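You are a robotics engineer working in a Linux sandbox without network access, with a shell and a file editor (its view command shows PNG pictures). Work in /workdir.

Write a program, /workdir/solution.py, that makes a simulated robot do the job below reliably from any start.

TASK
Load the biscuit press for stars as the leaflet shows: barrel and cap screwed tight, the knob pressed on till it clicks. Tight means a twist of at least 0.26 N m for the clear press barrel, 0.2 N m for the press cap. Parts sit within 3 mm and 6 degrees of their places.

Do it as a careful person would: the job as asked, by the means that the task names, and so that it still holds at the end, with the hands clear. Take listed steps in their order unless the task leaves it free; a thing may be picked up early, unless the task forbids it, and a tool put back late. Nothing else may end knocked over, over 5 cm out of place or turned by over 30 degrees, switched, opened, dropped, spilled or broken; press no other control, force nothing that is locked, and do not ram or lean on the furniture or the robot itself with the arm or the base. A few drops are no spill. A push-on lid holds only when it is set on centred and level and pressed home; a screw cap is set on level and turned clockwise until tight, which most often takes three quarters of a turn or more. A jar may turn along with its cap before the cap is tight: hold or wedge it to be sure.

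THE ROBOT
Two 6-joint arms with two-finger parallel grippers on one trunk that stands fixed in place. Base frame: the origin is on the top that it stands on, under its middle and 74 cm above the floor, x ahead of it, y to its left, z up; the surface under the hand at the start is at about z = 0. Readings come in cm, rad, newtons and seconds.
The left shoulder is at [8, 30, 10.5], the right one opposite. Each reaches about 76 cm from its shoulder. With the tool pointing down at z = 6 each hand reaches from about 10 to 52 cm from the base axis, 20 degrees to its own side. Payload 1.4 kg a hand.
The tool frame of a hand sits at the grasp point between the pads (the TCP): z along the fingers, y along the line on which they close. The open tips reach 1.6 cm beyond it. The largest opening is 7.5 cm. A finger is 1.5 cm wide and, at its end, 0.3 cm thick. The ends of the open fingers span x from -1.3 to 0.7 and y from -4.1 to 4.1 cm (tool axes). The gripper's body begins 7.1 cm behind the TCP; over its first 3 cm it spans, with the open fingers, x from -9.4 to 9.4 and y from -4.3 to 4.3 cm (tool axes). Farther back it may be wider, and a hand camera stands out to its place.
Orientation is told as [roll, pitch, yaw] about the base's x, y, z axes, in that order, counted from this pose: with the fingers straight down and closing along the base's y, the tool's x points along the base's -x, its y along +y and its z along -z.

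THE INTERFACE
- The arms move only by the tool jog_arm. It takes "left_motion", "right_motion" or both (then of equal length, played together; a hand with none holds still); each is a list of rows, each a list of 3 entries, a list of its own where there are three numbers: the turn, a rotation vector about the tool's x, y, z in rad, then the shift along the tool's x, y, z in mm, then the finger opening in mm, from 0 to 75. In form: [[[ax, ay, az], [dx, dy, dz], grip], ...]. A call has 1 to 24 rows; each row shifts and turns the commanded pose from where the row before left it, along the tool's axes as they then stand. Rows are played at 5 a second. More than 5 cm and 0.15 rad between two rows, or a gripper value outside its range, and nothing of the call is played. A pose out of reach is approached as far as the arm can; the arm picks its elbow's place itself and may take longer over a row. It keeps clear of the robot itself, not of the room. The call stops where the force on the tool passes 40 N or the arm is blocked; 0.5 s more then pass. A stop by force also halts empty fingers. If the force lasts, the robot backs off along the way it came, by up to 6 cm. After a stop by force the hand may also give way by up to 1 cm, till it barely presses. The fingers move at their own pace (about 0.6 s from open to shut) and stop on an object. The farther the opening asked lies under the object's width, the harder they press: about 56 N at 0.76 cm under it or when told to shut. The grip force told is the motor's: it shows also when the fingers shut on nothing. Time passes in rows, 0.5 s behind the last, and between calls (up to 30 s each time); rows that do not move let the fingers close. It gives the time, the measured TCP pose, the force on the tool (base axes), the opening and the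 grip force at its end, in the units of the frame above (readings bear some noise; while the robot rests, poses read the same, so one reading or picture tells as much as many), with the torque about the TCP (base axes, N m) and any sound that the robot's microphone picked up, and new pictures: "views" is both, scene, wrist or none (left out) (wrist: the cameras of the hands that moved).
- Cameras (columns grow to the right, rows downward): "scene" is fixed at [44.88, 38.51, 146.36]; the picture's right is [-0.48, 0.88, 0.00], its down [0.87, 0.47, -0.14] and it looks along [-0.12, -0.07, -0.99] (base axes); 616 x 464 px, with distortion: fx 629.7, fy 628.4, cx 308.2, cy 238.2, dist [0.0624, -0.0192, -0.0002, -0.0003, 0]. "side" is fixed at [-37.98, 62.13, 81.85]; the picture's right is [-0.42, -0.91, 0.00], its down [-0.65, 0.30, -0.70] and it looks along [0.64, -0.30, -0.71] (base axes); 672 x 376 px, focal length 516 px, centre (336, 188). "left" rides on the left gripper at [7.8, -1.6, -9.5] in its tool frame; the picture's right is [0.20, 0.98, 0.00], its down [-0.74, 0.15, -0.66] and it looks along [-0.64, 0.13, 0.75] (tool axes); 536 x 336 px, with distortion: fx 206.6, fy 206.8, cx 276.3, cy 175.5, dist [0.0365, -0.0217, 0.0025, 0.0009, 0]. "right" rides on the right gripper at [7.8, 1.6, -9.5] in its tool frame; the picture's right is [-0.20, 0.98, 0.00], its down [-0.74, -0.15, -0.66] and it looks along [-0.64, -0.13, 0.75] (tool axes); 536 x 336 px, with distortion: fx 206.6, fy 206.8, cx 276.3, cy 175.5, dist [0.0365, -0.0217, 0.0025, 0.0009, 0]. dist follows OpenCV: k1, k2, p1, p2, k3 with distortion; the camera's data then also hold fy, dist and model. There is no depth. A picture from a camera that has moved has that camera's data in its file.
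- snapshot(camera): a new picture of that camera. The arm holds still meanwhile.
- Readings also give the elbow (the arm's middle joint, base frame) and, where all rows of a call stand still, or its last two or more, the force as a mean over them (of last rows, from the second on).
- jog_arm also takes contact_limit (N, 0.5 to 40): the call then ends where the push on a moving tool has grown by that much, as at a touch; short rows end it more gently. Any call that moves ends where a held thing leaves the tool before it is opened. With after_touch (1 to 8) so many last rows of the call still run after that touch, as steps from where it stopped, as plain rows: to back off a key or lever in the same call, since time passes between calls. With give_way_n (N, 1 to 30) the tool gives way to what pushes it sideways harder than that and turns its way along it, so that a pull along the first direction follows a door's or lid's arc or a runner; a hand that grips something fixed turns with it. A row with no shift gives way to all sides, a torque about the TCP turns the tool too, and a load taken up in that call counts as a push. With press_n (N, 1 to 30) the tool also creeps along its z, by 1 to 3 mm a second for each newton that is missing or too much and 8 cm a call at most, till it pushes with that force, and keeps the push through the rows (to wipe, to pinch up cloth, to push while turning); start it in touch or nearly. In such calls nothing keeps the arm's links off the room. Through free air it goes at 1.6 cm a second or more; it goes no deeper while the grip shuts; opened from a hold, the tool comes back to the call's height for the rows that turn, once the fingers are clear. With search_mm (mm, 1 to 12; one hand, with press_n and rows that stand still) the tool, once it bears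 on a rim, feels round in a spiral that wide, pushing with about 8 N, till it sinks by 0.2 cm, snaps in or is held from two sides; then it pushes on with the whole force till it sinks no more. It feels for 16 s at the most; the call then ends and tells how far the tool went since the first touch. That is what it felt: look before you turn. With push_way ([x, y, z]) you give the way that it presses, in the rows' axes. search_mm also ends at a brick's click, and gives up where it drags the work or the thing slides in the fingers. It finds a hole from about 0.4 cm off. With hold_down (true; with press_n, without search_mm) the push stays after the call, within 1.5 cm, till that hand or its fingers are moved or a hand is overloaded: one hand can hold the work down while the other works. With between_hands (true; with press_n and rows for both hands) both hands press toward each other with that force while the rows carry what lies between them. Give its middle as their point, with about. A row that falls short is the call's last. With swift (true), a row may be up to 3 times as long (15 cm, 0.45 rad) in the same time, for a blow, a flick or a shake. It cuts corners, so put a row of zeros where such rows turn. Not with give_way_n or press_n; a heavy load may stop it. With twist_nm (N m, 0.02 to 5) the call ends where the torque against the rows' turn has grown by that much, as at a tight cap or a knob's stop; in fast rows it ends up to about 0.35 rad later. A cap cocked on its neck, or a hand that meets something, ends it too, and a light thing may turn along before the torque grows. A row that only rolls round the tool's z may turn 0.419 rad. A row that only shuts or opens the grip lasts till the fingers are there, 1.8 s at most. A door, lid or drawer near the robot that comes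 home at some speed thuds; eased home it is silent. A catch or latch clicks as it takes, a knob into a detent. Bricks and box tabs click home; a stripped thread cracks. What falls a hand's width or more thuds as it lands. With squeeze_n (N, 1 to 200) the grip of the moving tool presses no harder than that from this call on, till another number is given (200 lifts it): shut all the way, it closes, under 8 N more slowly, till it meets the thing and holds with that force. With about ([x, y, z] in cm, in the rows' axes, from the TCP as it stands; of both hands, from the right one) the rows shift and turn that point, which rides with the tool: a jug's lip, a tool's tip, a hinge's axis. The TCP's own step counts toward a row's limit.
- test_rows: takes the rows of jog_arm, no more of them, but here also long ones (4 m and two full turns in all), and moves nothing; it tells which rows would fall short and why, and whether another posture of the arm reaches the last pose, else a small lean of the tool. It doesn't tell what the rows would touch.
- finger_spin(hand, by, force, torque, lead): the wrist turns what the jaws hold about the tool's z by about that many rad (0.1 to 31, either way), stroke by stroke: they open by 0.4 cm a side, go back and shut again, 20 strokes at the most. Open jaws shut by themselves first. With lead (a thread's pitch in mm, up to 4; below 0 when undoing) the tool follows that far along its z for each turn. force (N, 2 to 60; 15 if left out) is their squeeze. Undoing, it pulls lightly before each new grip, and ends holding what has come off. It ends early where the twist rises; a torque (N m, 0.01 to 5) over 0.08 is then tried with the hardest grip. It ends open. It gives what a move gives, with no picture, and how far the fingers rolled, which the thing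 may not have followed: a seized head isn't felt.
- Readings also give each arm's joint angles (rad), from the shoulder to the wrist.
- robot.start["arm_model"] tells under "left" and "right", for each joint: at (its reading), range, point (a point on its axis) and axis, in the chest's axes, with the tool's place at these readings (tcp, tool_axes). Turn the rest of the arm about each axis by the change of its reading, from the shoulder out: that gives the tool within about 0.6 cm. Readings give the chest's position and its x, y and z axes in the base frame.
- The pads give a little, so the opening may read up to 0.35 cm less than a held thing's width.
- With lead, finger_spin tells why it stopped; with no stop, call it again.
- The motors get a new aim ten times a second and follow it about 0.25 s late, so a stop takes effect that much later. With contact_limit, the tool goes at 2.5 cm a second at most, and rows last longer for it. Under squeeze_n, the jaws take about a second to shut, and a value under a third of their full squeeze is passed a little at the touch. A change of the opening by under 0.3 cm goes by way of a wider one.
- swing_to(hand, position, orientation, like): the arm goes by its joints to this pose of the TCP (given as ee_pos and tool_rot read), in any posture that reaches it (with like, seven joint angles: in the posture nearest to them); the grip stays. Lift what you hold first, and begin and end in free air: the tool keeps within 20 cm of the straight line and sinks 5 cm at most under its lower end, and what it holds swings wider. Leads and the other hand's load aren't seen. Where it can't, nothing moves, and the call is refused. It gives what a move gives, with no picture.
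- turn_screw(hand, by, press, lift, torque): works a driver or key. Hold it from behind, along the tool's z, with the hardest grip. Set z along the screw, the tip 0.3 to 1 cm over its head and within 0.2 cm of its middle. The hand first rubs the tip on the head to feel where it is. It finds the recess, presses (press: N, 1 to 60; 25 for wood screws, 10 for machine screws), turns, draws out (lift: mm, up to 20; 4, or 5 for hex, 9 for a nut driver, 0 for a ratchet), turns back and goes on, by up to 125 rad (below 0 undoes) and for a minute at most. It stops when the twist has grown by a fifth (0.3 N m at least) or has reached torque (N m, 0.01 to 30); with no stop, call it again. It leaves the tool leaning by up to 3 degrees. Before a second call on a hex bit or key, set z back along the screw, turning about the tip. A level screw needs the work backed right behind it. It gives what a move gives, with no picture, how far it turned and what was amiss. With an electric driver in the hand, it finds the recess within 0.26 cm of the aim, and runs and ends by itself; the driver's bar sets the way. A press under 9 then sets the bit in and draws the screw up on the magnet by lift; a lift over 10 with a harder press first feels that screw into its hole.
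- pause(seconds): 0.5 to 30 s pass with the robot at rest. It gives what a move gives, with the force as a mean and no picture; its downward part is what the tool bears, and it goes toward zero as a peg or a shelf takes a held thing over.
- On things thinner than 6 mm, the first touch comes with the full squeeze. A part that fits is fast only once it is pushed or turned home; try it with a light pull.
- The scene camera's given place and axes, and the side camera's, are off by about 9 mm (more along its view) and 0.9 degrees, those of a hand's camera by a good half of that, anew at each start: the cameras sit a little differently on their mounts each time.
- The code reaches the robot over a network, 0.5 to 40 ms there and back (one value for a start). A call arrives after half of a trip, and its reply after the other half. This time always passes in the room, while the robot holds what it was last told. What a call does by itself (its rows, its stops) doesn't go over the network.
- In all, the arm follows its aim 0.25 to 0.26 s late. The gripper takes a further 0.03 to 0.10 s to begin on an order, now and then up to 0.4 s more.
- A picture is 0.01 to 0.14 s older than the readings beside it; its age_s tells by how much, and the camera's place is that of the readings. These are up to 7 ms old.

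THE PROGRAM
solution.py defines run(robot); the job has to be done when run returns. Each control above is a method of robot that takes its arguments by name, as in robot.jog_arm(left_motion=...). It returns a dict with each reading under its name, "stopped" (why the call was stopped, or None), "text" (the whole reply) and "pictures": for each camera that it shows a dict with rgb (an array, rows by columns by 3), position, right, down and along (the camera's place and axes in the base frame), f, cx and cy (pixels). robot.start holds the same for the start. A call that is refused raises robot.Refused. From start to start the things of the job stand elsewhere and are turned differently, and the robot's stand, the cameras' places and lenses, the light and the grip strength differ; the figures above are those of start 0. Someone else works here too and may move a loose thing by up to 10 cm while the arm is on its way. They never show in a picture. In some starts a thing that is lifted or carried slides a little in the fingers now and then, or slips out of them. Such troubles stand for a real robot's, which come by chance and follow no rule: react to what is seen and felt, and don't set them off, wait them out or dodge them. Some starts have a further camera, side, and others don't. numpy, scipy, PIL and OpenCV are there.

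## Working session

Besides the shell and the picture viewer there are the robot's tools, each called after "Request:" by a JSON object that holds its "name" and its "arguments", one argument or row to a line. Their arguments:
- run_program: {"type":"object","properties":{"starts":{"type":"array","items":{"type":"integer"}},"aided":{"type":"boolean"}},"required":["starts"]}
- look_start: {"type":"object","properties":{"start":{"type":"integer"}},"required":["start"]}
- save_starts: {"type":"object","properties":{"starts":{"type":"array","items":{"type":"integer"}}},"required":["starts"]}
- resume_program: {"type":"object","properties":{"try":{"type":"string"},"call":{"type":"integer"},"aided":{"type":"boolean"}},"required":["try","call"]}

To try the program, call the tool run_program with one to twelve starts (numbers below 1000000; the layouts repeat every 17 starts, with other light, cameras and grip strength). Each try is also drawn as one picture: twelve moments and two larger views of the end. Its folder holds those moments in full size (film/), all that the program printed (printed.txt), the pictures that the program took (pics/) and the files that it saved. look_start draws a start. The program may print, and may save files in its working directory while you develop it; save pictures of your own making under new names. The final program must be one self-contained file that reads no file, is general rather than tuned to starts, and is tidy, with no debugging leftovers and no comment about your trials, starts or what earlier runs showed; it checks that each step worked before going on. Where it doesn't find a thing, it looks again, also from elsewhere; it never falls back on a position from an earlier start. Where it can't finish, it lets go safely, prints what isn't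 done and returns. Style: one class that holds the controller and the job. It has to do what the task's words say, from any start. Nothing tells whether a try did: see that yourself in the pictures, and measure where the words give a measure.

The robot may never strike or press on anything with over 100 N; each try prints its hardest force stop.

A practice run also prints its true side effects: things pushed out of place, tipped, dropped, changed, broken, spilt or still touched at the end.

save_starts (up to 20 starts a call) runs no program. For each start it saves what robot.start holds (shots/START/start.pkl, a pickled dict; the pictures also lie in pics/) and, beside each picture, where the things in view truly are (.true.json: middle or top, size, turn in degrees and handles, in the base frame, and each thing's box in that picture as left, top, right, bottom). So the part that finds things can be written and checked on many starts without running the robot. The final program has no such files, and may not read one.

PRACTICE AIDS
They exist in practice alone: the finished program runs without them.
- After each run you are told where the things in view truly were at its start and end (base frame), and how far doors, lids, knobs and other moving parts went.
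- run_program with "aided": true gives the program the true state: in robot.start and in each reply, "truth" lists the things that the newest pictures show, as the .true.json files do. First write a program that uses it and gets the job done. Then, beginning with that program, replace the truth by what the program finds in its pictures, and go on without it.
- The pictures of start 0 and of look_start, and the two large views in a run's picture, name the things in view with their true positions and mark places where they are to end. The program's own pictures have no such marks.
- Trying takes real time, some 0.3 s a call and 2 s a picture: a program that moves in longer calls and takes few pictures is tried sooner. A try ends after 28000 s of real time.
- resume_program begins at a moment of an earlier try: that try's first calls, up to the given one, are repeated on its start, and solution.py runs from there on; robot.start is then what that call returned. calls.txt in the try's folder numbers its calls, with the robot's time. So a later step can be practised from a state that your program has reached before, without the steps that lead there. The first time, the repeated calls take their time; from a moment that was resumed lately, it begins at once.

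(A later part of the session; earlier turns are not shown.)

View /workdir/runs/034_start34/film.png

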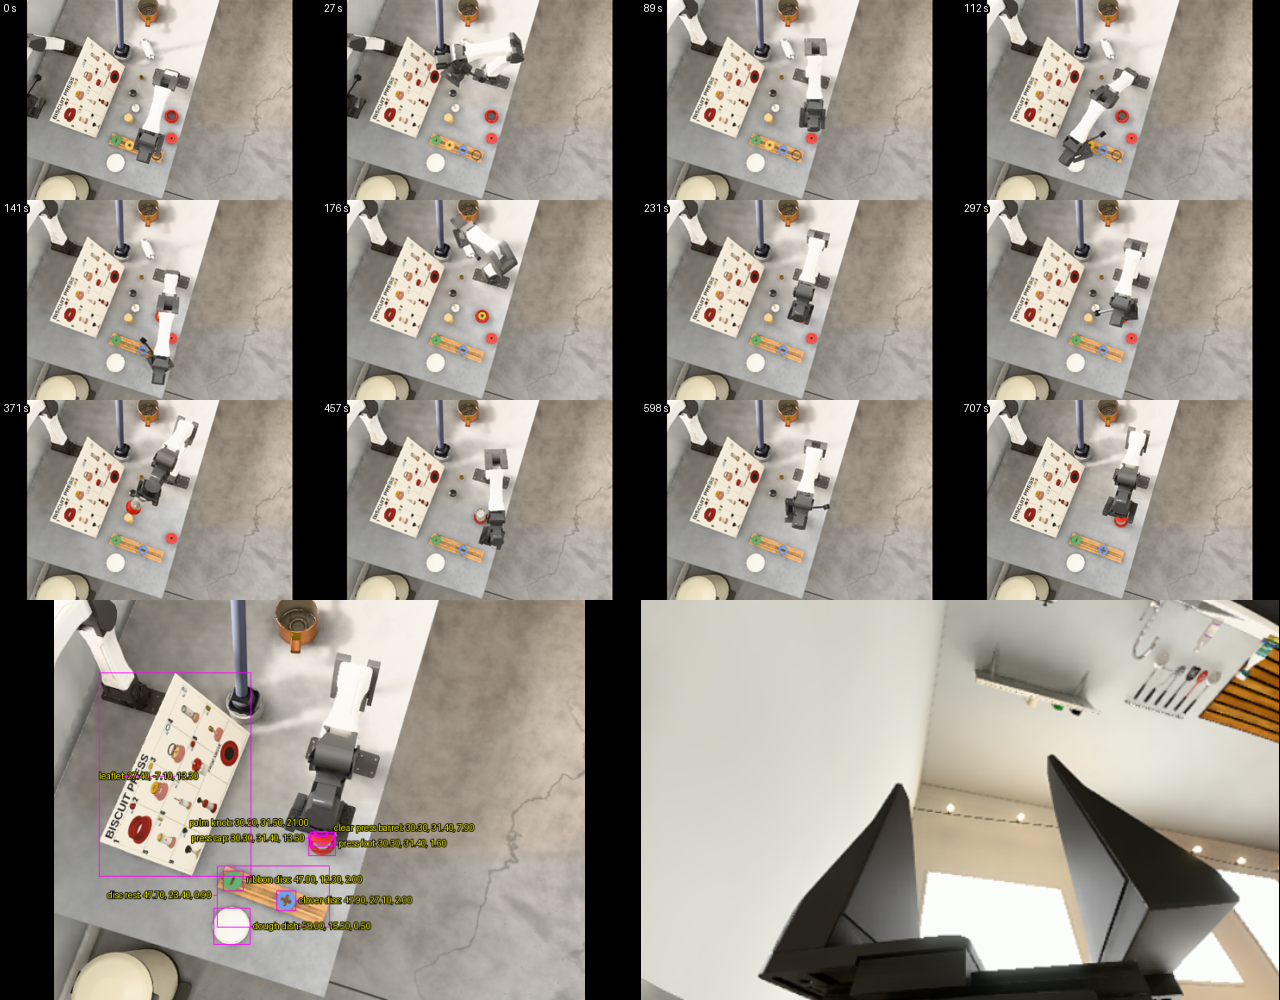

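```bash
cd /workdir; ls; wc -l src/*.py; cat build.sh; cat src/a_head.py
```

```text
build.sh
exp1.py
exp2.py
exp3.py
exp4.py
exp5.py
exp6.py
exp7.py
exp8.py
exp9.py
expr.py
out
par.sh
pics
res.sh
runs
shots
solution.py
src
start0
tools
  252 src/a_head.py
  430 src/b_vision.py
  237 src/c_motion.py
  544 src/d_skills.py
  163 src/e_job.py
 1626 total
#!/bin/bash
cd /workdir; cat src/[a-z]_*.py tools/shim.py $1 > solution.py; python3 -m pyflakes solution.py 2>/dev/null | head; python3 -c "import ast;ast.parse(open('solution.py').read())"
"""Load the biscuit press for stars with the left arm, guided by its hand camera.

Every part is a body of revolution. Its outline is matched in the hand camera's pictures, and one Kalman
filter estimates from those matches both where the parts are and how the arm's readings differ from its true
pose. Lengths are in cm, angles in rad, poses are 4 x 4 matrices in the base frame.
"""
from types import SimpleNamespace as Record

import cv2
import numpy as np
from scipy.spatial.transform import Rotation

DEG = np.pi / 180
X, Y, Z = np.eye(3)
DOWN = np.diag([-1.0, 1.0, -1.0])           # tool axes with the fingers straight down
JOINTS = [0, 1, 3, 4, 5, 6]                 # the third of the seven listed joints is fixed
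FRICTION = np.array([5, 7.5, 8, 5, 5, 5]) * 1e-3    # how far each joint trails its command
STIFFNESS = np.array([80, 80, 80, 10, 10, 10]) * 100     # N cm for each rad that a joint is held off its aim
STRAIGHTEST = 0.5                           # the least bend of the elbow that the arm can be relied on to hold
ELBOW_DROP = (0.4, 0.7, 1.1, 1.6), (6.2, 3.7, 2.2, 0)   # at these bends its housing hangs so far below the model's
LASH = np.array([1.6, 0, 0, 0, 1.4, 0]) * 1e-3      # and how far its link trails the joint

# Half sections (radius, height), outer side going up. A third entry marks a rounded corner.
DISC = [[(0, 0), (2.44, 0), (2.44, 0.38, 1), (0, 0.38)]]
GLASS = [(2.3, 0.84), (2.5, 0.84), (2.5, 9.53), (2.3, 9.53)]
PARTS = {
    'foot': ('red', [[(2.65, 0), (3.69, 0), (3.69, 0.47), (2.99, 0.47), (2.99, 3.2), (2.65, 3.2), (2.65, 1.6),
                      (1.87, 1.6), (1.87, 1.3), (2.65, 1.3)]]),
    'star disc': ('yellow', DISC),
    'ring': ('black', [[(2.14, 0, 1), (2.49, 0, 1), (2.49, 0.32, 1), (2.14, 0.32, 1)]]),
    'barrel': ('clear', [[(2.18, 0), (2.51, 0), (2.51, 0.84), (2.18, 0.84)], GLASS,
                         [(2.31, 9.53), (2.55, 9.53), (2.55, 11), (2.31, 11)]]),
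    'dough': ('yellow', [[(0, 0), (1.82, 0, 1), (2.05, 0.3, 1), (2.05, 8.7, 1), (1.82, 9, 1), (0, 9)]]),
    'plunger': ('white', [[(0, 0), (2.13, 0), (2.13, 1.1), (0.49, 1.1, 1), (0.49, 9.78, 1), (0.4, 9.87), (0, 9.87)]]),
    'cap': ('red', [[(0.58, 0), (2.99, 0), (2.99, 1.7), (1.2, 1.7), (1.2, 2.75), (0.58, 2.75)]]),
    'sleeve': ('yellow', [[(0.6, 0), (1, 0), (1, 2.17), (0.6, 2.17)]]),
    'knob': ('black', [[(0, 0), (1.26, 0), (1.26, 1.98, 1), (1.97, 1.98, 1), (1.97, 2.82, 1), (1.8, 3.07, 1),
                        (1.1, 3.3, 1), (0, 3.4)]]),
    'ribbon disc': ('green', DISC),
    'clover disc': ('blue', DISC),
}

# One finger, with y counted from its inner face: the edges that the camera sees, and its bulk.
FINGER_EDGES = [((0.68, 2.2, -4.76), (0.68, 0.76, -1.33), 16), ((0.67, 0.71, -1.13), (0.66, 0.28, 1.33), 10),
                ((0.65, 0.25, 1.49), (0.53, 0.04, 1.57), 3), ((-1.44, 0.02, 0.47), (-3.8, 0.16, -2.13), 12)]
FINGER_BULK = [(0.7, 0, 1.6), (0.7, 0.3, 1.6), (-0.9, 0, 1.4), (0.7, 2.4, -5.2), (0.7, 2.6, -7.4), (0.7, 0, -7.4),
               (-4.8, 0, -3), (-6, 2.4, -5.2)]

# The filter's state: errors of the arm and of the camera's mount, then six numbers for each part.
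OFFSET, PLAY, SAG, STAND, WRIST, MOUNT = (slice(a, b) for a, b in
                                          ((0, 6), (6, 12), (12, 18), (18, 24), (24, 30), (30, 36)))
ARM_SPREAD = np.r_[np.array([0.8, 1, 1, 3, 2, 2]) * DEG, [0.1 * DEG] * 6, 0, [0.4 * DEG] * 3, 0, 0,
                   2, 2, 1, 0.5 * DEG, 1 * DEG, 0, [0.2] * 3, [0.5 * DEG] * 3, [0.55] * 3, [0.5 * DEG] * 3]
SEEN, SURE = 0.25, 0.42                     # the evidence that bears out an expected part, and a new find
FAR = 60                                    # the farthest that a part is looked for from
CELL = 12                                   # places of the table's grid, each way, that share one outline
TABLE = np.stack(np.meshgrid(np.arange(20 * CELL) * 0.4 - 18, np.arange(12 * CELL) * 0.4 - 12, 0, indexing='ij'), -1)[:, :, 0]
REST = 1.8                                  # the height of the rest that the discs lie on

# Spheres (x, y, z, radius) that cover a finger, and the rest of the hand with its camera.
FINGER_SPHERES = np.array([(x, size, z, size) for z, far, size in
                           ((1.4, -0.9, 0.18), (0.5, -1.5, 0.24), (-0.8, -2.6, 0.35), (-2.3, -4, 0.6), (-4, -5.5, 1),
                            (-5.8, -7, 1.3)) for x in np.linspace(0.7 - size, far + size, 3)])
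HAND_SPHERES = np.array([(x, y, -8.6, 1.6) for x in (-0.6, -3.1, -5.6, -8) for y in (-4.6, -2.3, 0, 2.3, 4.6)] +
                        [(-4.4, 0, -12, 3.6), (-4.4, 0, -16.5, 4), (8.2, -0.8, -10, 3), (5, -0.8, -12.5, 1.3),
                         (2, -0.8, -14, 1.3)])
# The hand as the robot itself takes it when it keeps clear of its own arm: wide open.
OPEN_HAND = np.vstack([(FINGER_SPHERES + [0, 3.75, 0, 0]) * [1, side, 1, 1] for side in (1, -1)] +
                      [HAND_SPHERES[:20], (8.5, -2, -14.7, 1.9)])

# How each part is gripped: the height of the pads on it, its width there, the squeeze and the tool's best tilts.
PAD = np.array([-0.2, 0, 0.6])
TIPS = np.array([[-0.9, 0, 1.6], [0.7, 0, 1.6]])
GRIPS = {'foot': (2.4, 5.95, 60, (10, 20, 30)), 'star disc': (0.85, 4.85, 25, (0, 8, 16)),
         'ring': (0.85, 4.9, 25, (0, 8, 16)), 'barrel': (9.9, 5.1, 60, (16, 20, 24)),
         'dough': (8.3, 3.68, 15, (22, 26, 30, 34, 38)), 'plunger': (6.8, 0.95, 45, (22, 26, 30)),
         'cap': (1.5, 5.95, 60, (18, 21, 24, 27)), 'sleeve': (1.55, 1.95, 60, (21, 24, 27, 30)),
         'knob': (2.6, 3.9, 60, (22, 26, 30))}
# Where each part belongs: the height of its lower end over the foot's.
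SEATS = {'star disc': 1.6, 'ring': 2.0, 'barrel': 2.4, 'dough': 2.0, 'plunger': 11.0, 'cap': 12.2, 'sleeve': 15.0,
         'knob': 19.3}
TURNS, PITCH = 3, 0.2                       # of both threads
TIGHT = 0.55                                # N m: what either thread needs, and as much again for friction
# Where the left hand holds the press for the right one, and the right arm's way up between wall and leaflet.
MEETING = (32, 17.3, 20.2, -22 * DEG, -24 * DEG, 0)
RISING = np.array([(-0.11, 0.45, 1.28, 1.43, 1.57, 0), (-0.13, -0.25, 1.35, 1.35, 1.57, 0)])
WAITING = np.array([0, -0.2, 1.55, 0.2, 1.55, -0.45])
# Ways across the table: direct, or at some shares of the way with the arm raised or folded.
RAISED, FOLDED = (0.2, 1.2, 0.8, 1.57), (-0.7, 1.6, 1.3, 1.57)
DETOURS = [((), RAISED), ((0.5,), RAISED), ((0.1,), RAISED), ((0.9,), RAISED), ((0.1, 0.9), FOLDED), ((0, 1), FOLDED)]
HEADINGS = np.arange(-180, 180, 6) * DEG
# Where the hand looks from: distance and bearing from the arm's base, outward tilt and roll.
SURVEY = [(44, -10, 14, -30), (36, -30, 7, -60), (44, -20, 14, 30), (44, -8, 14, 45), (36, 0, 7, 90), (28, 10, 7, 90),
          (30, 5, 7, 0), (16, 30, 7, 0), (16, 5, 7, 40), (24, -20, 7, -20), (16, -25, 7, -30), (22, -45, 7, 10),
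          (16, -50, 7, 60), (16, -70, 7, 30), (16, -72, 7, 90)]
STANDING = np.array([1, 1, 0.02, 0, 0, 0])  # the ways in which a standing part can be off
SLIDING = np.array([0.35, 0.02, 0.35, DEG, 7 * DEG, DEG])       # and one that slides between the pads


class Failed(Exception):
    """A step did not work."""


class Missing(Failed):
    """A part was looked for everywhere."""


def norm(v):
    return np.linalg.norm(v, axis=-1)


def unit(v):
    return v / (norm(v)[..., None] + 1e-12)


def turn(vector):
    """Rotation matrices of rotation vectors."""
    vector = np.asarray(vector, float)
    k = np.cross(np.eye(3), vector[..., None, :])
    angle = norm(vector)[..., None, None] / np.pi
    return np.eye(3) + np.sinc(angle) * k + np.sinc(angle / 2) ** 2 / 2 * k @ k


def pose(position=(0, 0, 0), axes=np.eye(3)):
    out = np.zeros(np.broadcast_shapes(np.shape(position)[:-1], np.shape(axes)[:-2]) + (4, 4))
    out[..., :3, :3], out[..., :3, 3], out[..., 3, 3] = axes, position, 1
    return out


def nudge(six):
    """The pose of a shift and a rotation vector."""
    return pose(six[..., :3], turn(six[..., 3:]))


def change(a, b):
    """The shift and rotation vector from pose a to pose b, in their common frame."""
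    r = b[..., :3, :3] @ np.swapaxes(a[..., :3, :3], -1, -2)
    spin = Rotation.from_matrix(r.reshape(-1, 3, 3)).as_rotvec().reshape(r.shape[:-1])
    return np.concatenate([b[..., :3, 3] - a[..., :3, 3], spin], -1)


def apply(frame, points):
    """Points (n x 3) of a frame, or of each of a stack of frames, in the frame's parent."""
    return points @ np.swapaxes(frame[..., :3, :3], -1, -2) + frame[..., None, :3, 3]


def revolve(radius, height, angle):
    return np.stack(np.broadcast_arrays(radius * np.cos(angle), radius * np.sin(angle), height), -1)


def sample(image, pixels):
    """Values of an image at rows of sub-pixel places."""
    flat = pixels.reshape(-1, pixels.shape[-2], 2).astype(np.float32)
    blocks = [cv2.remap(image, flat[i:i + 30000], None, cv2.INTER_LINEAR, borderMode=cv2.BORDER_REPLICATE)
              for i in range(0, len(flat), 30000)]
    return np.concatenate(blocks).reshape(*pixels.shape[:-1], -1)


inverse = np.linalg.inv


class BiscuitPress:
    """The controller of the left arm and the job that it does."""

    def __init__(self, robot, side='left'):
        self.robot, self.side = robot, side
        start = robot.start
        model, chest = start['arm_model'][side], np.array(start['chest position'])
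        self.home = np.array(model['at'])[JOINTS]
        self.limits = np.array(model['range'])[JOINTS]
        self.limits[2, 0] = STRAIGHTEST
        self.pivots = np.array(model['point'])[JOINTS] + chest
        self.axes = unit(np.array(model['axis'])[JOINTS])
        self.home_tool = pose(model['tcp'] + chest, Rotation.from_matrix(np.transpose(model['tool_axes'])).as_matrix())
        self.base = self.pivots[0] * [1, 1, 0]

        self.parts = {name: self.make_part(name, slot) for slot, name in enumerate(PARTS)}
        spread = np.r_[ARM_SPREAD, np.zeros(6 * len(PARTS))]
        self.state, self.covariance = np.zeros(len(spread)), np.diag(spread ** 2)
        self.joints = np.array(start[side + '_joint angles'])[JOINTS]
        self.lash = np.zeros(6)
        self.read(start)
        self.aim, self.bias, self.opening, self.push = self.joints, np.zeros(6), 7.5, 0
        # At the start the fingertips are where they are read, give or take little.
        tools = self.tool(self.joints, 1e-5 * np.eye(len(spread) + 1, len(spread), -1))
        rates = (tools[1:, :3, 3] - tools[0, :3, 3]) / 1e-5
        self.covariance = self.fuse(rates @ rates.T / 0.2 ** 2, self.state, self.state)[1]

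        lens = start['pictures'][side]
        self.focal, self.centre = np.array([lens['f'], lens.get('fy', lens['f'])]), np.array([lens['cx'], lens['cy']])
        self.distortion = lens.get('dist', [0] * 5)
        axes = Rotation.from_matrix(np.transpose([lens['right'], lens['down'], lens['along']])).as_matrix()
        self.mount = inverse(self.reading(self.joints)) @ pose(lens['position'], axes)
        self.view = self.held = self.busy = None
        self.leaflet = self.rest = None
        self.surveying, self.retreat, self.clicked = True, [], False
        self.other = type(self)(robot, 'right') if side == 'left' else None

    # ------------------------------------------------------------------ the arm's geometry

    def links(self, joints):
        """How far each link has moved from its place in the arm model."""
        spin = turn(self.axes * (joints - self.home)[..., None])
        steps = pose(self.pivots - (spin @ self.pivots[..., None])[..., 0], spin)
        for j in range(1, 6):
            steps[..., j, :, :] = steps[..., j - 1, :, :] @ steps[..., j, :, :]
        return steps

    def reading(self, joints):
        """The tool's pose as the robot reads it at these joint angles."""
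        return self.links(joints)[..., 5, :, :] @ self.home_tool

    def skeleton(self, joints):
        """A point on each joint's axis, and the axes."""
        links = self.links(joints)
        return apply(links, self.pivots[:, None])[..., 0, :], (links[..., :3, :3] @ self.axes[..., None])[..., 0]

    def tool(self, joints=None, state=None):
        """The tool's true pose at these joint readings."""
        joints = self.joints if joints is None else joints
        state = self.state if state is None else state
        points, axes = self.skeleton(joints)
        weight = apply(self.reading(joints), np.array([[-4.4, 0, -12]]))
        load = (np.cross(weight - points, -Z) * axes).sum(-1) / 20 - [0, 1.3, 1, 0, 0, 0]
        bent = joints + state[..., OFFSET] + state[..., PLAY] + state[..., SAG] * load
        stand = pose(self.base) @ nudge(state[..., STAND]) @ pose(-self.base)
        return stand @ self.reading(bent) @ nudge(state[..., WRIST])

    def camera(self, joints, state=None):
        state = self.state if state is None else state
        return self.tool(joints, state) @ self.mount @ nudge(state[..., MOUNT])

    def solve(self, goal, guess=None):
        """Joint readings that put the tool truly at the goals, and how far they stay from the joints' ends."""
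        if guess is None:
            wrist = apply(goal, np.array([[-4.4, 0, -16.0]]))[..., 0, :] - self.base
            guess = np.zeros(goal.shape[:-2] + (6,)) + [0, 0.1, 1.5, 1.2, np.pi / 2, 0]
            guess[..., 0] = -np.arctan2(wrist[..., 1], wrist[..., 0])
            guess[..., 5] = (change(self.reading(guess), goal)[..., 3:] * self.axes[5]).sum(-1)
        joints, scale = np.zeros(goal.shape[:-2] + (6,)) + guess, np.array([0.05, 0.05, 0.05, 1, 1, 1])
        for _ in range(20):
            tool, (points, axes) = self.tool(joints), self.skeleton(joints)
            miss = change(tool, goal) * scale
            if np.abs(miss).max() < 1e-4:
                break
            rates = np.concatenate([np.cross(axes, tool[..., None, :3, 3] - points), axes], -1) * scale
            step = np.linalg.solve(rates @ np.swapaxes(rates, -1, -2) + 1e-4 * np.eye(6), rates @ miss[..., None])[..., 0]
            joints = joints + step / np.maximum(1, np.abs(step).max(-1, keepdims=True) / 0.5)
        joints = (joints + np.pi) % (2 * np.pi) - np.pi
        room = np.minimum(joints - self.limits[:, 0], self.limits[:, 1] - joints).min(-1)
        return joints, np.where(np.abs(miss).max(-1) < 2e-3, room, -1.0)
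```

```bash
cd /workdir; cat src/b_vision.py
```

```text
    # ------------------------------------------------------------------ the parts

    @staticmethod
    def make_part(name, slot):
        """Sample a part's section: its rims, its sides, its skin and a map of where it is solid."""
        colour, sections = PARTS[name]
        radius, height = (max(corner[k] for section in sections for corner in section) for k in (0, 1))
        solid, opaque = np.zeros((2, int(height * 50) + 10, int(radius * 50) + 10), np.uint8)
        rims, sides, skin, drums = [], [], [], []
        for section in sections:
            corners = np.array([corner[:2] for corner in section], float)
            along = np.roll(corners, -1, 0) - corners
            normals = unit(along)[:, ::-1] * [1, -1]
            filled = np.where(corners[:, :1] == 0, corners - [0.1, 0], corners)
            for image in [solid] if section is GLASS else [solid, opaque]:
                cv2.fillPoly(image, [np.int32(np.round((filled * 50 + 4) * 16))], 1, shift=4)
            for i, corner in enumerate(corners):
                count = max(20, int(corner[0] * 28)) if corner[0] and section is not GLASS else 0
                rims += [(*corner, (k + 0.5) * 2 * np.pi / count, *normals[i - 1], *normals[i], len(section[i]) == 2)
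                         for k in range(count)]
                if along[i, 1] > 0 and corner[0] > 0:
                    drums.append((max(corner[0], corner[0] + along[i, 0]), corner[1], corner[1] + along[i, 1]))
                count = int(norm(along[i]) / 0.22)
                for k in range(count):
                    r, z = corner + along[i] * (k + 0.5) / count
                    if r and (normals[i, 0] > 0.5 or section is not GLASS):
                        sides.append((r, z, *normals[i]))
                        skin += [(r, z, (len(skin) + j) * 2.4, *normals[i]) for j in range(int(r * 6))]
        skin = np.array(skin)[np.linspace(0, len(skin) - 1, 120).astype(int)]
        solid, opaque = (cv2.erode(image, np.ones((3, 3))) > 0 for image in (solid, opaque))
        first = len(ARM_SPREAD) + 6 * slot
        return Record(name=name, colour=colour, radius=radius, height=height, rims=np.array(rims).T,
                      sides=np.array(sides).T, skin=skin.T, solid=solid, opaque=opaque,
                      drums=drums, slot=slice(first, first + 6), rest=None, parent=None, turns=0, tried=[])

    def known(self):
        return [part for part in self.parts.values() if part.rest is not None]

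    def where(self, part, joints=None, state=None):
        """A part's pose: z along its axis, the origin in the middle of its lower end."""
        state = self.state if state is None else state
        return self.frame_of(part.parent, joints, state) @ nudge(state[..., part.slot]) @ part.rest

    def middle(self, part):
        return apply(self.where(part), Z[None] * part.height / 2)[0]

    def top(self, part):
        return apply(self.where(part), Z[None] * part.height)[0]

    def frame_of(self, parent, joints=None, state=None):
        if parent == 'hand':
            return self.tool(joints, state)
        return self.where(self.parts[parent], joints, state) if parent else np.eye(4)

    def assume(self, part, local, spread, parent=None, pivot=None):
        """Take a part to be at a pose in its parent's frame, give or take a shift and a turn about the pivot."""
        pivot = local[:3, 3] if pivot is None else np.array(pivot, float)
        part.parent, part.rest = parent, pose(-pivot) @ local
        self.state[part.slot] = [*pivot, 0, 0, 0]
        self.covariance[part.slot] = self.covariance[:, part.slot] = 0
        self.doubt(part, spread)

    def doubt(self, part, spread):
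        self.covariance[part.slot, part.slot] += np.diag(np.square(spread))

    @staticmethod
    def blocks(part, points, eye, own=False):
        """Whether the part lies on the way from each point to the eye, in its frame. Its own edges show through glass."""
        ways, middle, size = unit(eye - points), Z * part.height / 2, np.hypot(part.radius, part.height / 2)
        nearest = ((middle - points) * ways).sum(1)
        close = (norm(points + nearest[:, None] * ways - middle) < size) & (nearest > -size)
        steps = np.maximum(nearest[close, None] - size, 0.07) + np.arange(0, 2 * size, 0.1)
        trail = points[close, None] + steps[..., None] * ways[close, None]
        cells = np.int32(np.stack([trail[..., 2], np.hypot(trail[..., 0], trail[..., 1])], -1) * 50 + 4.5)
        cells = np.clip(cells, 0, np.array(part.solid.shape) - 1)
        close[close] = (part.opaque if own else part.solid)[cells[..., 0], cells[..., 1]].any(1)
        return close

    def outline(self, part, eye):
        """Points on the part's edges, their directions, and points on its skin, as seen from the eye."""
        out, bearing = np.hypot(eye[0], eye[1]), np.arctan2(eye[1], eye[0])

        def faces(r, z, angle, nr, nz):
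            return nr * (out * np.cos(angle) - r) + nz * (eye[2] - z) > 0

        r, z, angle = part.rims[:3]
        before, after = faces(r, z, angle, *part.rims[3:5]), faces(r, z, angle, *part.rims[5:7])
        shown = (before != after) | (before & (part.rims[7] > 0))
        points = [revolve(r, z, bearing + angle)[shown]]
        along = [revolve(1, 0, bearing + angle + np.pi / 2)[shown]]
        r, z, nr, nz = part.sides
        cosine = (nr * r + nz * (z - eye[2])) / (nr * out + 1e-9)
        shown = np.abs(cosine) < 1
        for side in (1, -1):
            angle = bearing + side * np.arccos(cosine[shown])
            points.append(revolve(r[shown], z[shown], angle))
            along.append(revolve(-nz[shown], nr[shown], angle))
        r, z, angle = part.skin[:3]
        skin = revolve(r, z, bearing + angle)[faces(*part.skin)]
        points, along = np.vstack(points), np.vstack(along)
        shown = ~self.blocks(part, points, eye, own=True)
        return points[shown], along[shown], skin[~self.blocks(part, skin, eye)]

    # ------------------------------------------------------------------ pictures

    def project(self, points):
        """Pixels of points in the camera's frame."""
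        flat = points[..., :2] / np.maximum(points[..., 2:], 0.1)
        r2 = np.minimum(flat[..., :1] ** 2 + flat[..., 1:] ** 2, 3)
        k1, k2, p1, p2, k3 = self.distortion
        gain = 1 + r2 * (k1 + r2 * (k2 + r2 * k3)) + 2 * np.clip(flat @ [p2, p1], -1, 1)[..., None]
        return (flat * gain + r2 * [p2, p1]) * self.focal + self.centre

    def develop(self, picture):
        """Prepare a picture of the hand camera: its colours, and the direction of its edges, sharp and blurred."""
        image = cv2.GaussianBlur(picture['rgb'].astype(np.float32), (0, 0), 0.7)
        dx, dy = (cv2.Sobel(image, -1, k, 1 - k, scale=0.125) for k in (1, 0))
        xx, xy, yy = (dx * dx).sum(2), (dx * dy).sum(2), (dy * dy).sum(2)
        grain = np.dstack([xx - yy, 2 * xy]) / (xx + yy + 40)[..., None]
        crest = (xx + yy) / (cv2.dilate(xx + yy, np.ones((3, 3))) + 1e-3)
        view = Record(joints=self.joints, width=self.width, image=image, grain=grain * np.minimum(1.25 * crest, 1)[..., None],
                      soft=cv2.GaussianBlur(grain, (0, 0), 2) * 1.5)
        self.mask_hand(view)
        return view

    def mask_hand(self, view):
        """Mark the pixels that the hand leaves free."""
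        free = np.zeros(view.image.shape[:2], np.uint8)
        free[2:, 2:-2] = 1
        seen = inverse(self.mount @ nudge(self.state[MOUNT]))
        for side in (1, -1):
            corners = self.project(apply(seen, (np.array(FINGER_BULK) + Y * view.width / 2) * [1, side, 1]))
            cv2.fillConvexPoly(free, cv2.convexHull(np.int32(np.round(corners))), 0)
        free[int(self.project(apply(seen, np.array([[0.7, 0, -5.6]])))[0, 1]):] = 0
        view.free = cv2.erode(free, np.ones((5, 5))) > 0

    @staticmethod
    def unmasked(view, pixels):
        cells = np.int32(np.clip(pixels + 0.5, 0, np.array(view.free.shape[::-1]) - 1))
        return view.free[cells[..., 1], cells[..., 0]]

    def sight(self, part, seen, view, others=()):
        """What a view should show of a part whose pose in the camera's frame is `seen`, in that frame."""
        points, along, skin = self.outline(part, inverse(seen)[:3, 3])
        stride = max(1, int(norm(seen[:3, 3]) / 18), len(points) // 200)
        points, along, skin = apply(seen, points[::stride]), along[::stride] @ seen[:3, :3].T, apply(seen, skin)
        both = np.vstack([points, skin])
        shown = self.unmasked(view, self.project(both))
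        for other, placed in others:
            if other is not part and shown.any():
                back = inverse(placed)
                shown[shown] = ~self.blocks(other, apply(back, both[shown]), back[:3, 3])
        shown, skin = shown[:len(points)], skin[shown[len(points):]]
        return Record(points=points[shown], normals=self.normals(points[shown], along[shown]), skin=skin, colour=part.colour,
                      share=shown.mean() if shown.sum() >= 8 else 0, middle=apply(seen, Z[None] * part.height / 2)[0],
                      gain=1.25 if part.colour == 'clear' or part.colour == 'white' and part is self.held else 1)

    def normals(self, points, along):
        return unit(self.project(points + 0.01 * along) - self.project(points))[:, ::-1] * [1, -1]

    def finger_sight(self, view, seen):
        """The same for the fingers, given the tool's pose in the camera's frame."""
        points = np.vstack([np.linspace(a, b, count) for a, b, count in FINGER_EDGES]) + Y * view.width / 2
        along = np.vstack([[np.subtract(b, a)] * count for a, b, count in FINGER_EDGES])
        points = apply(seen, np.vstack([points, points * [1, -1, 1]]))
        along = np.vstack([along, along * [1, -1, 1]]) @ seen[:3, :3].T
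        return Record(points=points, normals=self.normals(points, along), skin=points[:0], share=1, middle=seen[:3, 3], gain=1)

    @staticmethod
    def coloured(values, colour):
        """How well pixel values fit a colour, from 0 to 1."""
        r, g, b = np.moveaxis(values + 8, -1, 0)
        margin = {'red': lambda: (r - np.maximum(g, b)) / r - 0.15,
                  'yellow': lambda: np.minimum((g - b) / r - 0.06, np.minimum(g / r - 0.55, 1.08 - g / r)),
                  'green': lambda: np.minimum((g - r) / g - 0.12, (g - b) / g - 0.03),
                  'blue': lambda: np.minimum((b - r) / b - 0.18, (b - g) / b - 0.05),
                  'black': lambda: (150 - values.max(-1)) / 400,
                  'white': lambda: np.minimum(np.minimum(r, b) / 255 - 0.35, 0.3 - np.abs(r - b) / r),
                  'clear': lambda: np.minimum(g / 255 - 0.15, 0.4 - np.abs(r - b) / r)}[colour]()
        return np.clip(margin / 0.08, 0, 1)

    def evidence(self, view, sight, moves, soft=False):
        """How well a view bears out a sight, from 0 to 1, for each of some small moves about its middle."""
        def pixels(points, most):
            points = points[::1 + len(points) // most]
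            return self.project(points + moves[:, None, :3] + np.cross(moves[:, None, 3:], points - sight.middle))

        nx, ny = sight.normals[::1 + len(sight.points) // 70].T
        grain = sample(view.soft if soft else view.grain, pixels(sight.points, 70))
        score = np.maximum((grain[..., 0] * (nx * nx - ny * ny) + grain[..., 1] * 2 * nx * ny).mean(1), 0)
        if len(sight.skin) > 3:
            score = score * self.coloured(sample(view.image, pixels(sight.skin, 24)), sight.colour).mean(1)
        return score * sight.gain

    def lock_on(self, view, sight, covariance):
        """The likeliest move of a sight within its uncertainty, and the evidence for it."""
        values, vectors = np.linalg.eigh(covariance + np.diag([0.04] * 3 + [0] * 3) ** 2)
        root = vectors * np.sqrt(np.maximum(values, 0))
        shift = self.project(sight.points + root.T[:, None, :3] + np.cross(root.T[:, None, 3:], sight.points - sight.middle))
        blur = np.sqrt((norm(shift - self.project(sight.points)) ** 2).mean(1)) + 1e-6
        random, best, reach = np.random.default_rng(0), np.zeros((1, 6)), 1.5 * blur.max()
        while True:
            count = int(np.clip(30 * reach ** 2, 60, 2000))
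            tries = best[np.arange(count) % len(best)] + random.normal(size=(count, 6)) * np.minimum(1.5, reach / blur)
            tries = np.vstack([best, tries])
            score = self.evidence(view, sight, tries @ root.T, soft=reach > 2.5)
            order = np.argsort(0.006 * (tries ** 2).sum(1) - score)
            if reach < 0.7:
                return root @ tries[order[0]], score[order[0]]
            best, reach = tries[order[:5]], min(reach / 2, 3)

    @staticmethod
    def find_edges(view, pixels, normals, reach):
        """Along each normal: how far off the likeliest edge is, and its contrast (above 0 if it brightens)."""
        steps = np.arange(-reach - 0.75, reach + 0.8, 0.25)
        lines = pixels[:, None] + steps[:, None] * normals[:, None]
        profile = sum(sample(view.image, lines + k * normals[:, None, ::-1] * [1, -1]) for k in (-1, 0, 1)) / 3
        slope = profile[:, 4:] - profile[:, :-4]
        contrast, steps = norm(slope), steps[2:-2]
        peaks = (contrast[:, 1:-1] >= contrast[:, :-2]) & (contrast[:, 1:-1] > contrast[:, 2:])
        merit = peaks * np.sqrt(contrast[:, 1:-1]) * np.exp(-(steps[1:-1] / reach) ** 2)
        row, at = np.arange(len(pixels)), merit.argmax(1) + 1
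        a, b, c = contrast[row, at - 1], contrast[row, at], contrast[row, at + 1]
        offset = steps[at] + 0.125 * (a - c) / np.minimum(a - 2 * b + c, -1e-3)
        found = merit.max(1) > 0
        return offset * found, b * np.sign(slope[row, at].sum(1)) * found

    # ------------------------------------------------------------------ the filter

    def predict(self, view, state, name):
        """The sight of a part, or of the fingers, and how it moves with the state."""
        states = state + 1e-5 * np.eye(len(state) + 1, len(state), -1)
        back, part = inverse(self.camera(view.joints, states)), self.parts.get(name)
        if part:
            seen = back @ self.where(part, view.joints, states)
            others = [(other, back[0] @ self.where(other, view.joints, state)) for other in self.known()]
            squeezed = view.width / (2 * part.radius) if part is self.held and name == 'dough' else 1
            sight = self.sight(part, seen[0] * [1, squeezed, 1, 1], view, others)
        else:
            seen = back @ self.tool(view.joints, states)
            sight = self.finger_sight(view, seen[0])
        seen = seen @ pose(apply(inverse(seen[0]), sight.middle[None])[0])
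        sight.rates = change(seen[0], seen[1:]).T / 1e-5
        return sight

    def measure(self, view, sight, reach, move):
        """The information matrix and vector that the edges near a moved sight give about a change of the state."""
        arms = sight.points - sight.middle
        points = sight.points + move[:3] + np.cross(move[3:], arms)
        pixels = self.project(points)
        offset, contrast = self.find_edges(view, pixels, sight.normals, reach)
        pull = np.stack([((self.project(points + 1e-3 * e) - pixels) * sight.normals).sum(1) for e in (X, Y, Z)], 1) / 1e-3
        rows = np.c_[pull, np.cross(arms, pull), np.sign(contrast)]     # the last column: bright sides bloom
        weight = contrast ** 2 / (contrast ** 2 + 150) / (1 + (offset / (0.4 * reach)) ** 2) / 0.7 ** 2
        weight *= min(1, 120 / (weight.sum() + 1e-9))
        h, g = rows.T @ (rows * weight[:, None]), rows.T @ (weight * (offset + rows[:, :6] @ move))
        bloom = h[:6, 6] / (h[6, 6] + 1 / 0.25 ** 2)
        return sight.rates.T @ (h[:6, :6] - np.outer(bloom, h[6, :6])) @ sight.rates, sight.rates.T @ (g[:6] - bloom * g[6])

    def fuse(self, matrix, vector, around):
        """The state and covariance after a measurement that was taken around another state."""
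        covariance = np.linalg.solve(np.eye(len(around)) + self.covariance @ matrix, self.covariance)
        covariance = (covariance + covariance.T) / 2
        return self.state + covariance @ (vector + matrix @ (around - self.state)), covariance

    def drift(self, moved):
        """The play in the joints changes as they move."""
        keep = np.ones(len(self.state))
        keep[PLAY] = np.exp(-np.abs(moved) / 0.03 - norm(moved) / 0.5)
        self.state[PLAY] -= self.lash
        self.state, self.covariance = self.state * keep, self.covariance * np.outer(keep, keep)
        self.covariance[PLAY, PLAY] += np.diag((1 - keep[PLAY] ** 2) * ARM_SPREAD[PLAY] ** 2)
        self.lash = np.clip(self.lash - moved, -LASH, LASH)
        self.state[PLAY] += self.lash

    def root(self, part):
        """The part that a part moves with."""
        return self.parts.get(part.parent, part)

    def jump(self, part):
        """How far a part may slide in the fingers, or be pushed on the table, between two pictures."""
        return SLIDING if part.parent == 'hand' else 0.5 * STANDING + [0, 0, 0, 0, 0, 0.1 * (part.rest[2, 2] < 0.9)]

    def notice(self, view, name):
        """The evidence for a part in view. Its place is doubted if it is near and fits much better a little way off."""
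        sight, part = self.predict(view, self.state, name), self.parts.get(name)
        if sight.share < 0.2:
            return None
        usual = sight.rates @ self.covariance @ sight.rates.T
        here = self.lock_on(view, sight, usual)[1]
        if not part or sight.share < 0.3 or norm(sight.middle) > 24 or (part.height < 1 and part.parent == 'foot'):
            return here
        part = self.root(part)
        rates = sight.rates[:, part.slot] * self.jump(part)
        there = self.lock_on(view, sight, usual + rates @ rates.T)[1]
        if there < max(SURE, here + 0.2):
            return here
        self.doubt(part, self.jump(part))
        self.note(f'JUMP {name} {here:.2f} {there:.2f}')
        return there

    def match(self, view, name):
        """Update the filter by a part, or the fingers, if a view bears it out. Returns the evidence."""
        state, covariance, sight = self.state, self.covariance, self.predict(view, self.state, name)
        move, score = self.lock_on(view, sight, sight.rates @ covariance @ sight.rates.T) if sight.share else (None, 0)
        for reach in (2.5, 2, 1.5):
            if score > SEEN and sight.share:
                state, covariance = self.fuse(*self.measure(view, sight, reach, move), state)
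                sight, move = self.predict(view, state, name), np.zeros(6)
        self.state, self.covariance = state, covariance
        return score

    def track(self, view, names):
        """Match all that is in a view. The plainest come first, as each match narrows the search for the next."""
        scores = {name: score for name in names if (score := self.notice(view, name)) is not None}
        view.shown = {name: self.match(view, name) for name in sorted(scores, key=scores.get, reverse=True)}
        self.mask_hand(view)

    # ------------------------------------------------------------------ searching the pictures

    def lying(self, part):
        """A part's pose on its side, with all that is mounted on it: its top towards x, its middle over the origin."""
        rims = [part.rims[:2]] + [other.rims[:2] + [[0], [SEATS[other.name]]] for other in self.known()
                                  if other.parent == part.name]
        tilts, (r, z) = np.arange(55, 125, 0.25) * DEG, np.hstack(rims)[..., None]
        lowest = r * np.sin(tilts) - (z - part.height / 2) * np.cos(tilts)
        stable = (lowest.max(0) + (z.max() - part.height) / 2 * np.cos(tilts)).argmin()
        return pose(Z * lowest[:, stable].max(), turn(Y * tilts[stable])) @ pose(-Z * part.height / 2)

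    @staticmethod
    def worth(sight):
        """How much a sight counts: less where it is far off or partly hidden."""
        return min(1, sight.share + 0.2) * min(1, (30 / norm(sight.middle)) ** 0.5)

    def scan(self, part, attitude, views, area):
        """For each place of the table's grid: how much the views suggest that the part is there in an attitude."""
        offsets = (TABLE[:CELL, :CELL] - TABLE[:CELL, :CELL].mean((0, 1))).reshape(-1, 3)
        cells = np.argwhere(area.reshape(len(area) // CELL, CELL, -1, CELL).any((1, 3))) * CELL
        placed = pose(TABLE[cells[:, 0], cells[:, 1]] - offsets[0]) @ attitude
        total = np.zeros(area.shape)
        for view in views:
            back = inverse(self.camera(view.joints))
            moves = np.c_[offsets @ back[:3, :3].T, 0 * offsets]
            middles = apply(back @ placed, Z[None] * part.height / 2) + moves[:, :3]
            shown = self.unmasked(view, self.project(middles)) & (middles[..., 2] > 4) & (norm(middles) < FAR)
            scores, worths = np.zeros((2, *area.shape), np.float32)
            for k in np.flatnonzero(shown.any(1)):
                sight, (i, j) = self.sight(part, back @ placed[k], view), cells[k]
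                if sight.share > 0.3:
                    scores[i:i + CELL, j:j + CELL].flat = self.evidence(view, sight, moves, soft=True)
                    worths[i:i + CELL, j:j + CELL].flat = self.worth(sight) * shown[k]
            total += worths * (0.7 * cv2.dilate(scores, np.ones((3, 3))) + 0.3 * scores - 0.22)
        return total * area

    def suppose(self, part, local, spread, views, parent=None):
        """How well the views bear out that a part is near a pose, and what would follow from it."""
        before = self.state, self.covariance, part.rest, part.parent
        self.state, self.covariance = self.state.copy(), self.covariance.copy()
        self.assume(part, local, spread, parent, apply(local, Z[None] * part.height / 2)[0])
        sights = [(self.predict(view, self.state, part.name), view) for view in views]
        sights = [(self.worth(sight) ** 3, view) for sight, view in sights if sight.share > 0.3 and norm(sight.middle) < FAR]
        total = np.array([0, 0.1])
        for worth, view in sorted(sights, key=lambda pair: -pair[0])[:5]:
            self.drift(np.full(6, 0.5))
            score = self.match(view, part.name)
            self.doubt(part, np.multiply(spread, 0.5 * (score < SURE)))
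            total += worth * np.array([score, 1])
        self.drift(np.full(6, 0.5))
        find = Record(score=total[0] / total[1], place=self.middle(part), upright=local[2, 2] > 0.9,
                      belief=(self.state, self.covariance, part.rest, parent))
        self.state, self.covariance, part.rest, part.parent = before
        return find

    def candidates(self, part, attitudes, views, area):
        """The likeliest finds of a part in some attitudes. What lies on its side is tried both ways round."""
        maps, finds = np.array([self.scan(part, attitude, views, area) for attitude in attitudes]), []
        least = 0.02
        for _ in range(6):
            if maps.max() > least:
                k, i, j = np.unravel_index(maps.argmax(), maps.shape)
                for attitude in attitudes[k % 12::12]:
                    spread = [0.8, 0.8, 0.02, 0, 0, 0.12 * (attitude[2, 2] < 0.9)]
                    finds.append(self.suppose(part, pose(TABLE[i, j]) @ attitude, spread, views))
                least = max(least, 0.4 * maps.max() * (finds[-1].score > SEEN))
                maps[:, norm(TABLE - TABLE[i, j]) < 2] = 0
        return finds

    def search(self, part, views, around=(0, 0, 0), within=99, upright=False):
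        """The best find of a part in the views: upright, in its seat or else lying."""
        near = (np.abs(norm(TABLE - self.base) - 39) < 31) & (norm(TABLE - np.multiply(around, [1, 1, 0])) < within)
        for other in self.known():
            if other is not part and other.parent is None:
                near &= self.to_part(other, TABLE + 0.2 * Z + self.where(other)[2, 3] * Z) > 0.7 * part.radius
        table = near & (self.to_room(TABLE + 0.5 * Z) > 0)
        finds = [Record(score=0, upright=True)]
        if part.height < 1:
            finds += self.candidates(part, [pose(Z * REST)], views, table if self.rest is None else near & ~table)
        if part.height > 1 or self.rest is not None:
            finds += self.candidates(part, [pose()], views, table)
        if part.name in SEATS and part is self.busy:
            spread = [0.15, 0.15, 0.4, 0.2, 0.2, 0] if part.height < 1 else [0.1, 0.1, 0.4, 0.02, 0.02, 0]
            finds.append(self.suppose(part, pose(Z * (SEATS[part.name] + 0.3)), spread, views, 'foot'))
        if part.height > 1 and not upright and max(find.score for find in finds) < SURE:
            finds += self.candidates(part, pose(axes=turn(np.arange(0, 360, 15)[:, None] * DEG * Z)) @ self.lying(part), views, table)
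        return max(finds, key=lambda find: find.score)

    def find_leaflet(self, views):
        """Fit the leaflet's lower edge and sides. It leans back on the right of the parts, facing them."""
        edges = np.linspace([(-21, 0, 0), (-21, 0, 0), (21, 0, 0)], [(21, 0, 0), (-21, 0, 24), (21, 0, 24)], 14, axis=1)
        random, spread = np.random.default_rng(0), np.array([20, 10, 20 * DEG])
        tries = [38, -2, 0] + random.uniform(-1, 1, (12000, 3)) * spread
        for size in (0.06, 0.04, 0.02, 0.01, 0.005):
            frames = pose(tries * [1, 1, 0], turn(tries[:, 2:] * Z) @ turn(X * 35.5 * DEG))
            scores = np.zeros(len(tries))
            for view in views:
                points = apply(inverse(self.camera(view.joints)) @ frames, edges.reshape(-1, 3)).reshape(-1, *edges.shape)
                pixels = self.project(points)
                dx, dy = np.moveaxis(unit(np.gradient(pixels, axis=2)), -1, 0)
                grain = sample(view.soft, pixels)
                shown = self.unmasked(view, pixels) & (points[..., 2] > 5)
                scores += (shown * (grain[..., 0] * (dy * dy - dx * dx) - grain[..., 1] * 2 * dx * dy)).sum((1, 2))
            best = tries[np.argsort(-scores)[:int(800 * size)]]
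            tries = np.vstack([best, best[np.arange(1000) % len(best)] + random.normal(size=(1000, 3)) * size * spread])
        self.leaflet = frames[scores.argmax()]

    def find_rest(self):
        """The rest lies under the row of discs."""
        row = np.array([self.middle(part) * [1, 1, 0] for part in self.known() if part.height < 1])
        along = np.linalg.svd(row - row.mean(0))[2][0]
        self.rest = pose(row.mean(0), turn(Z * np.arctan2(along[1], along[0])))
```

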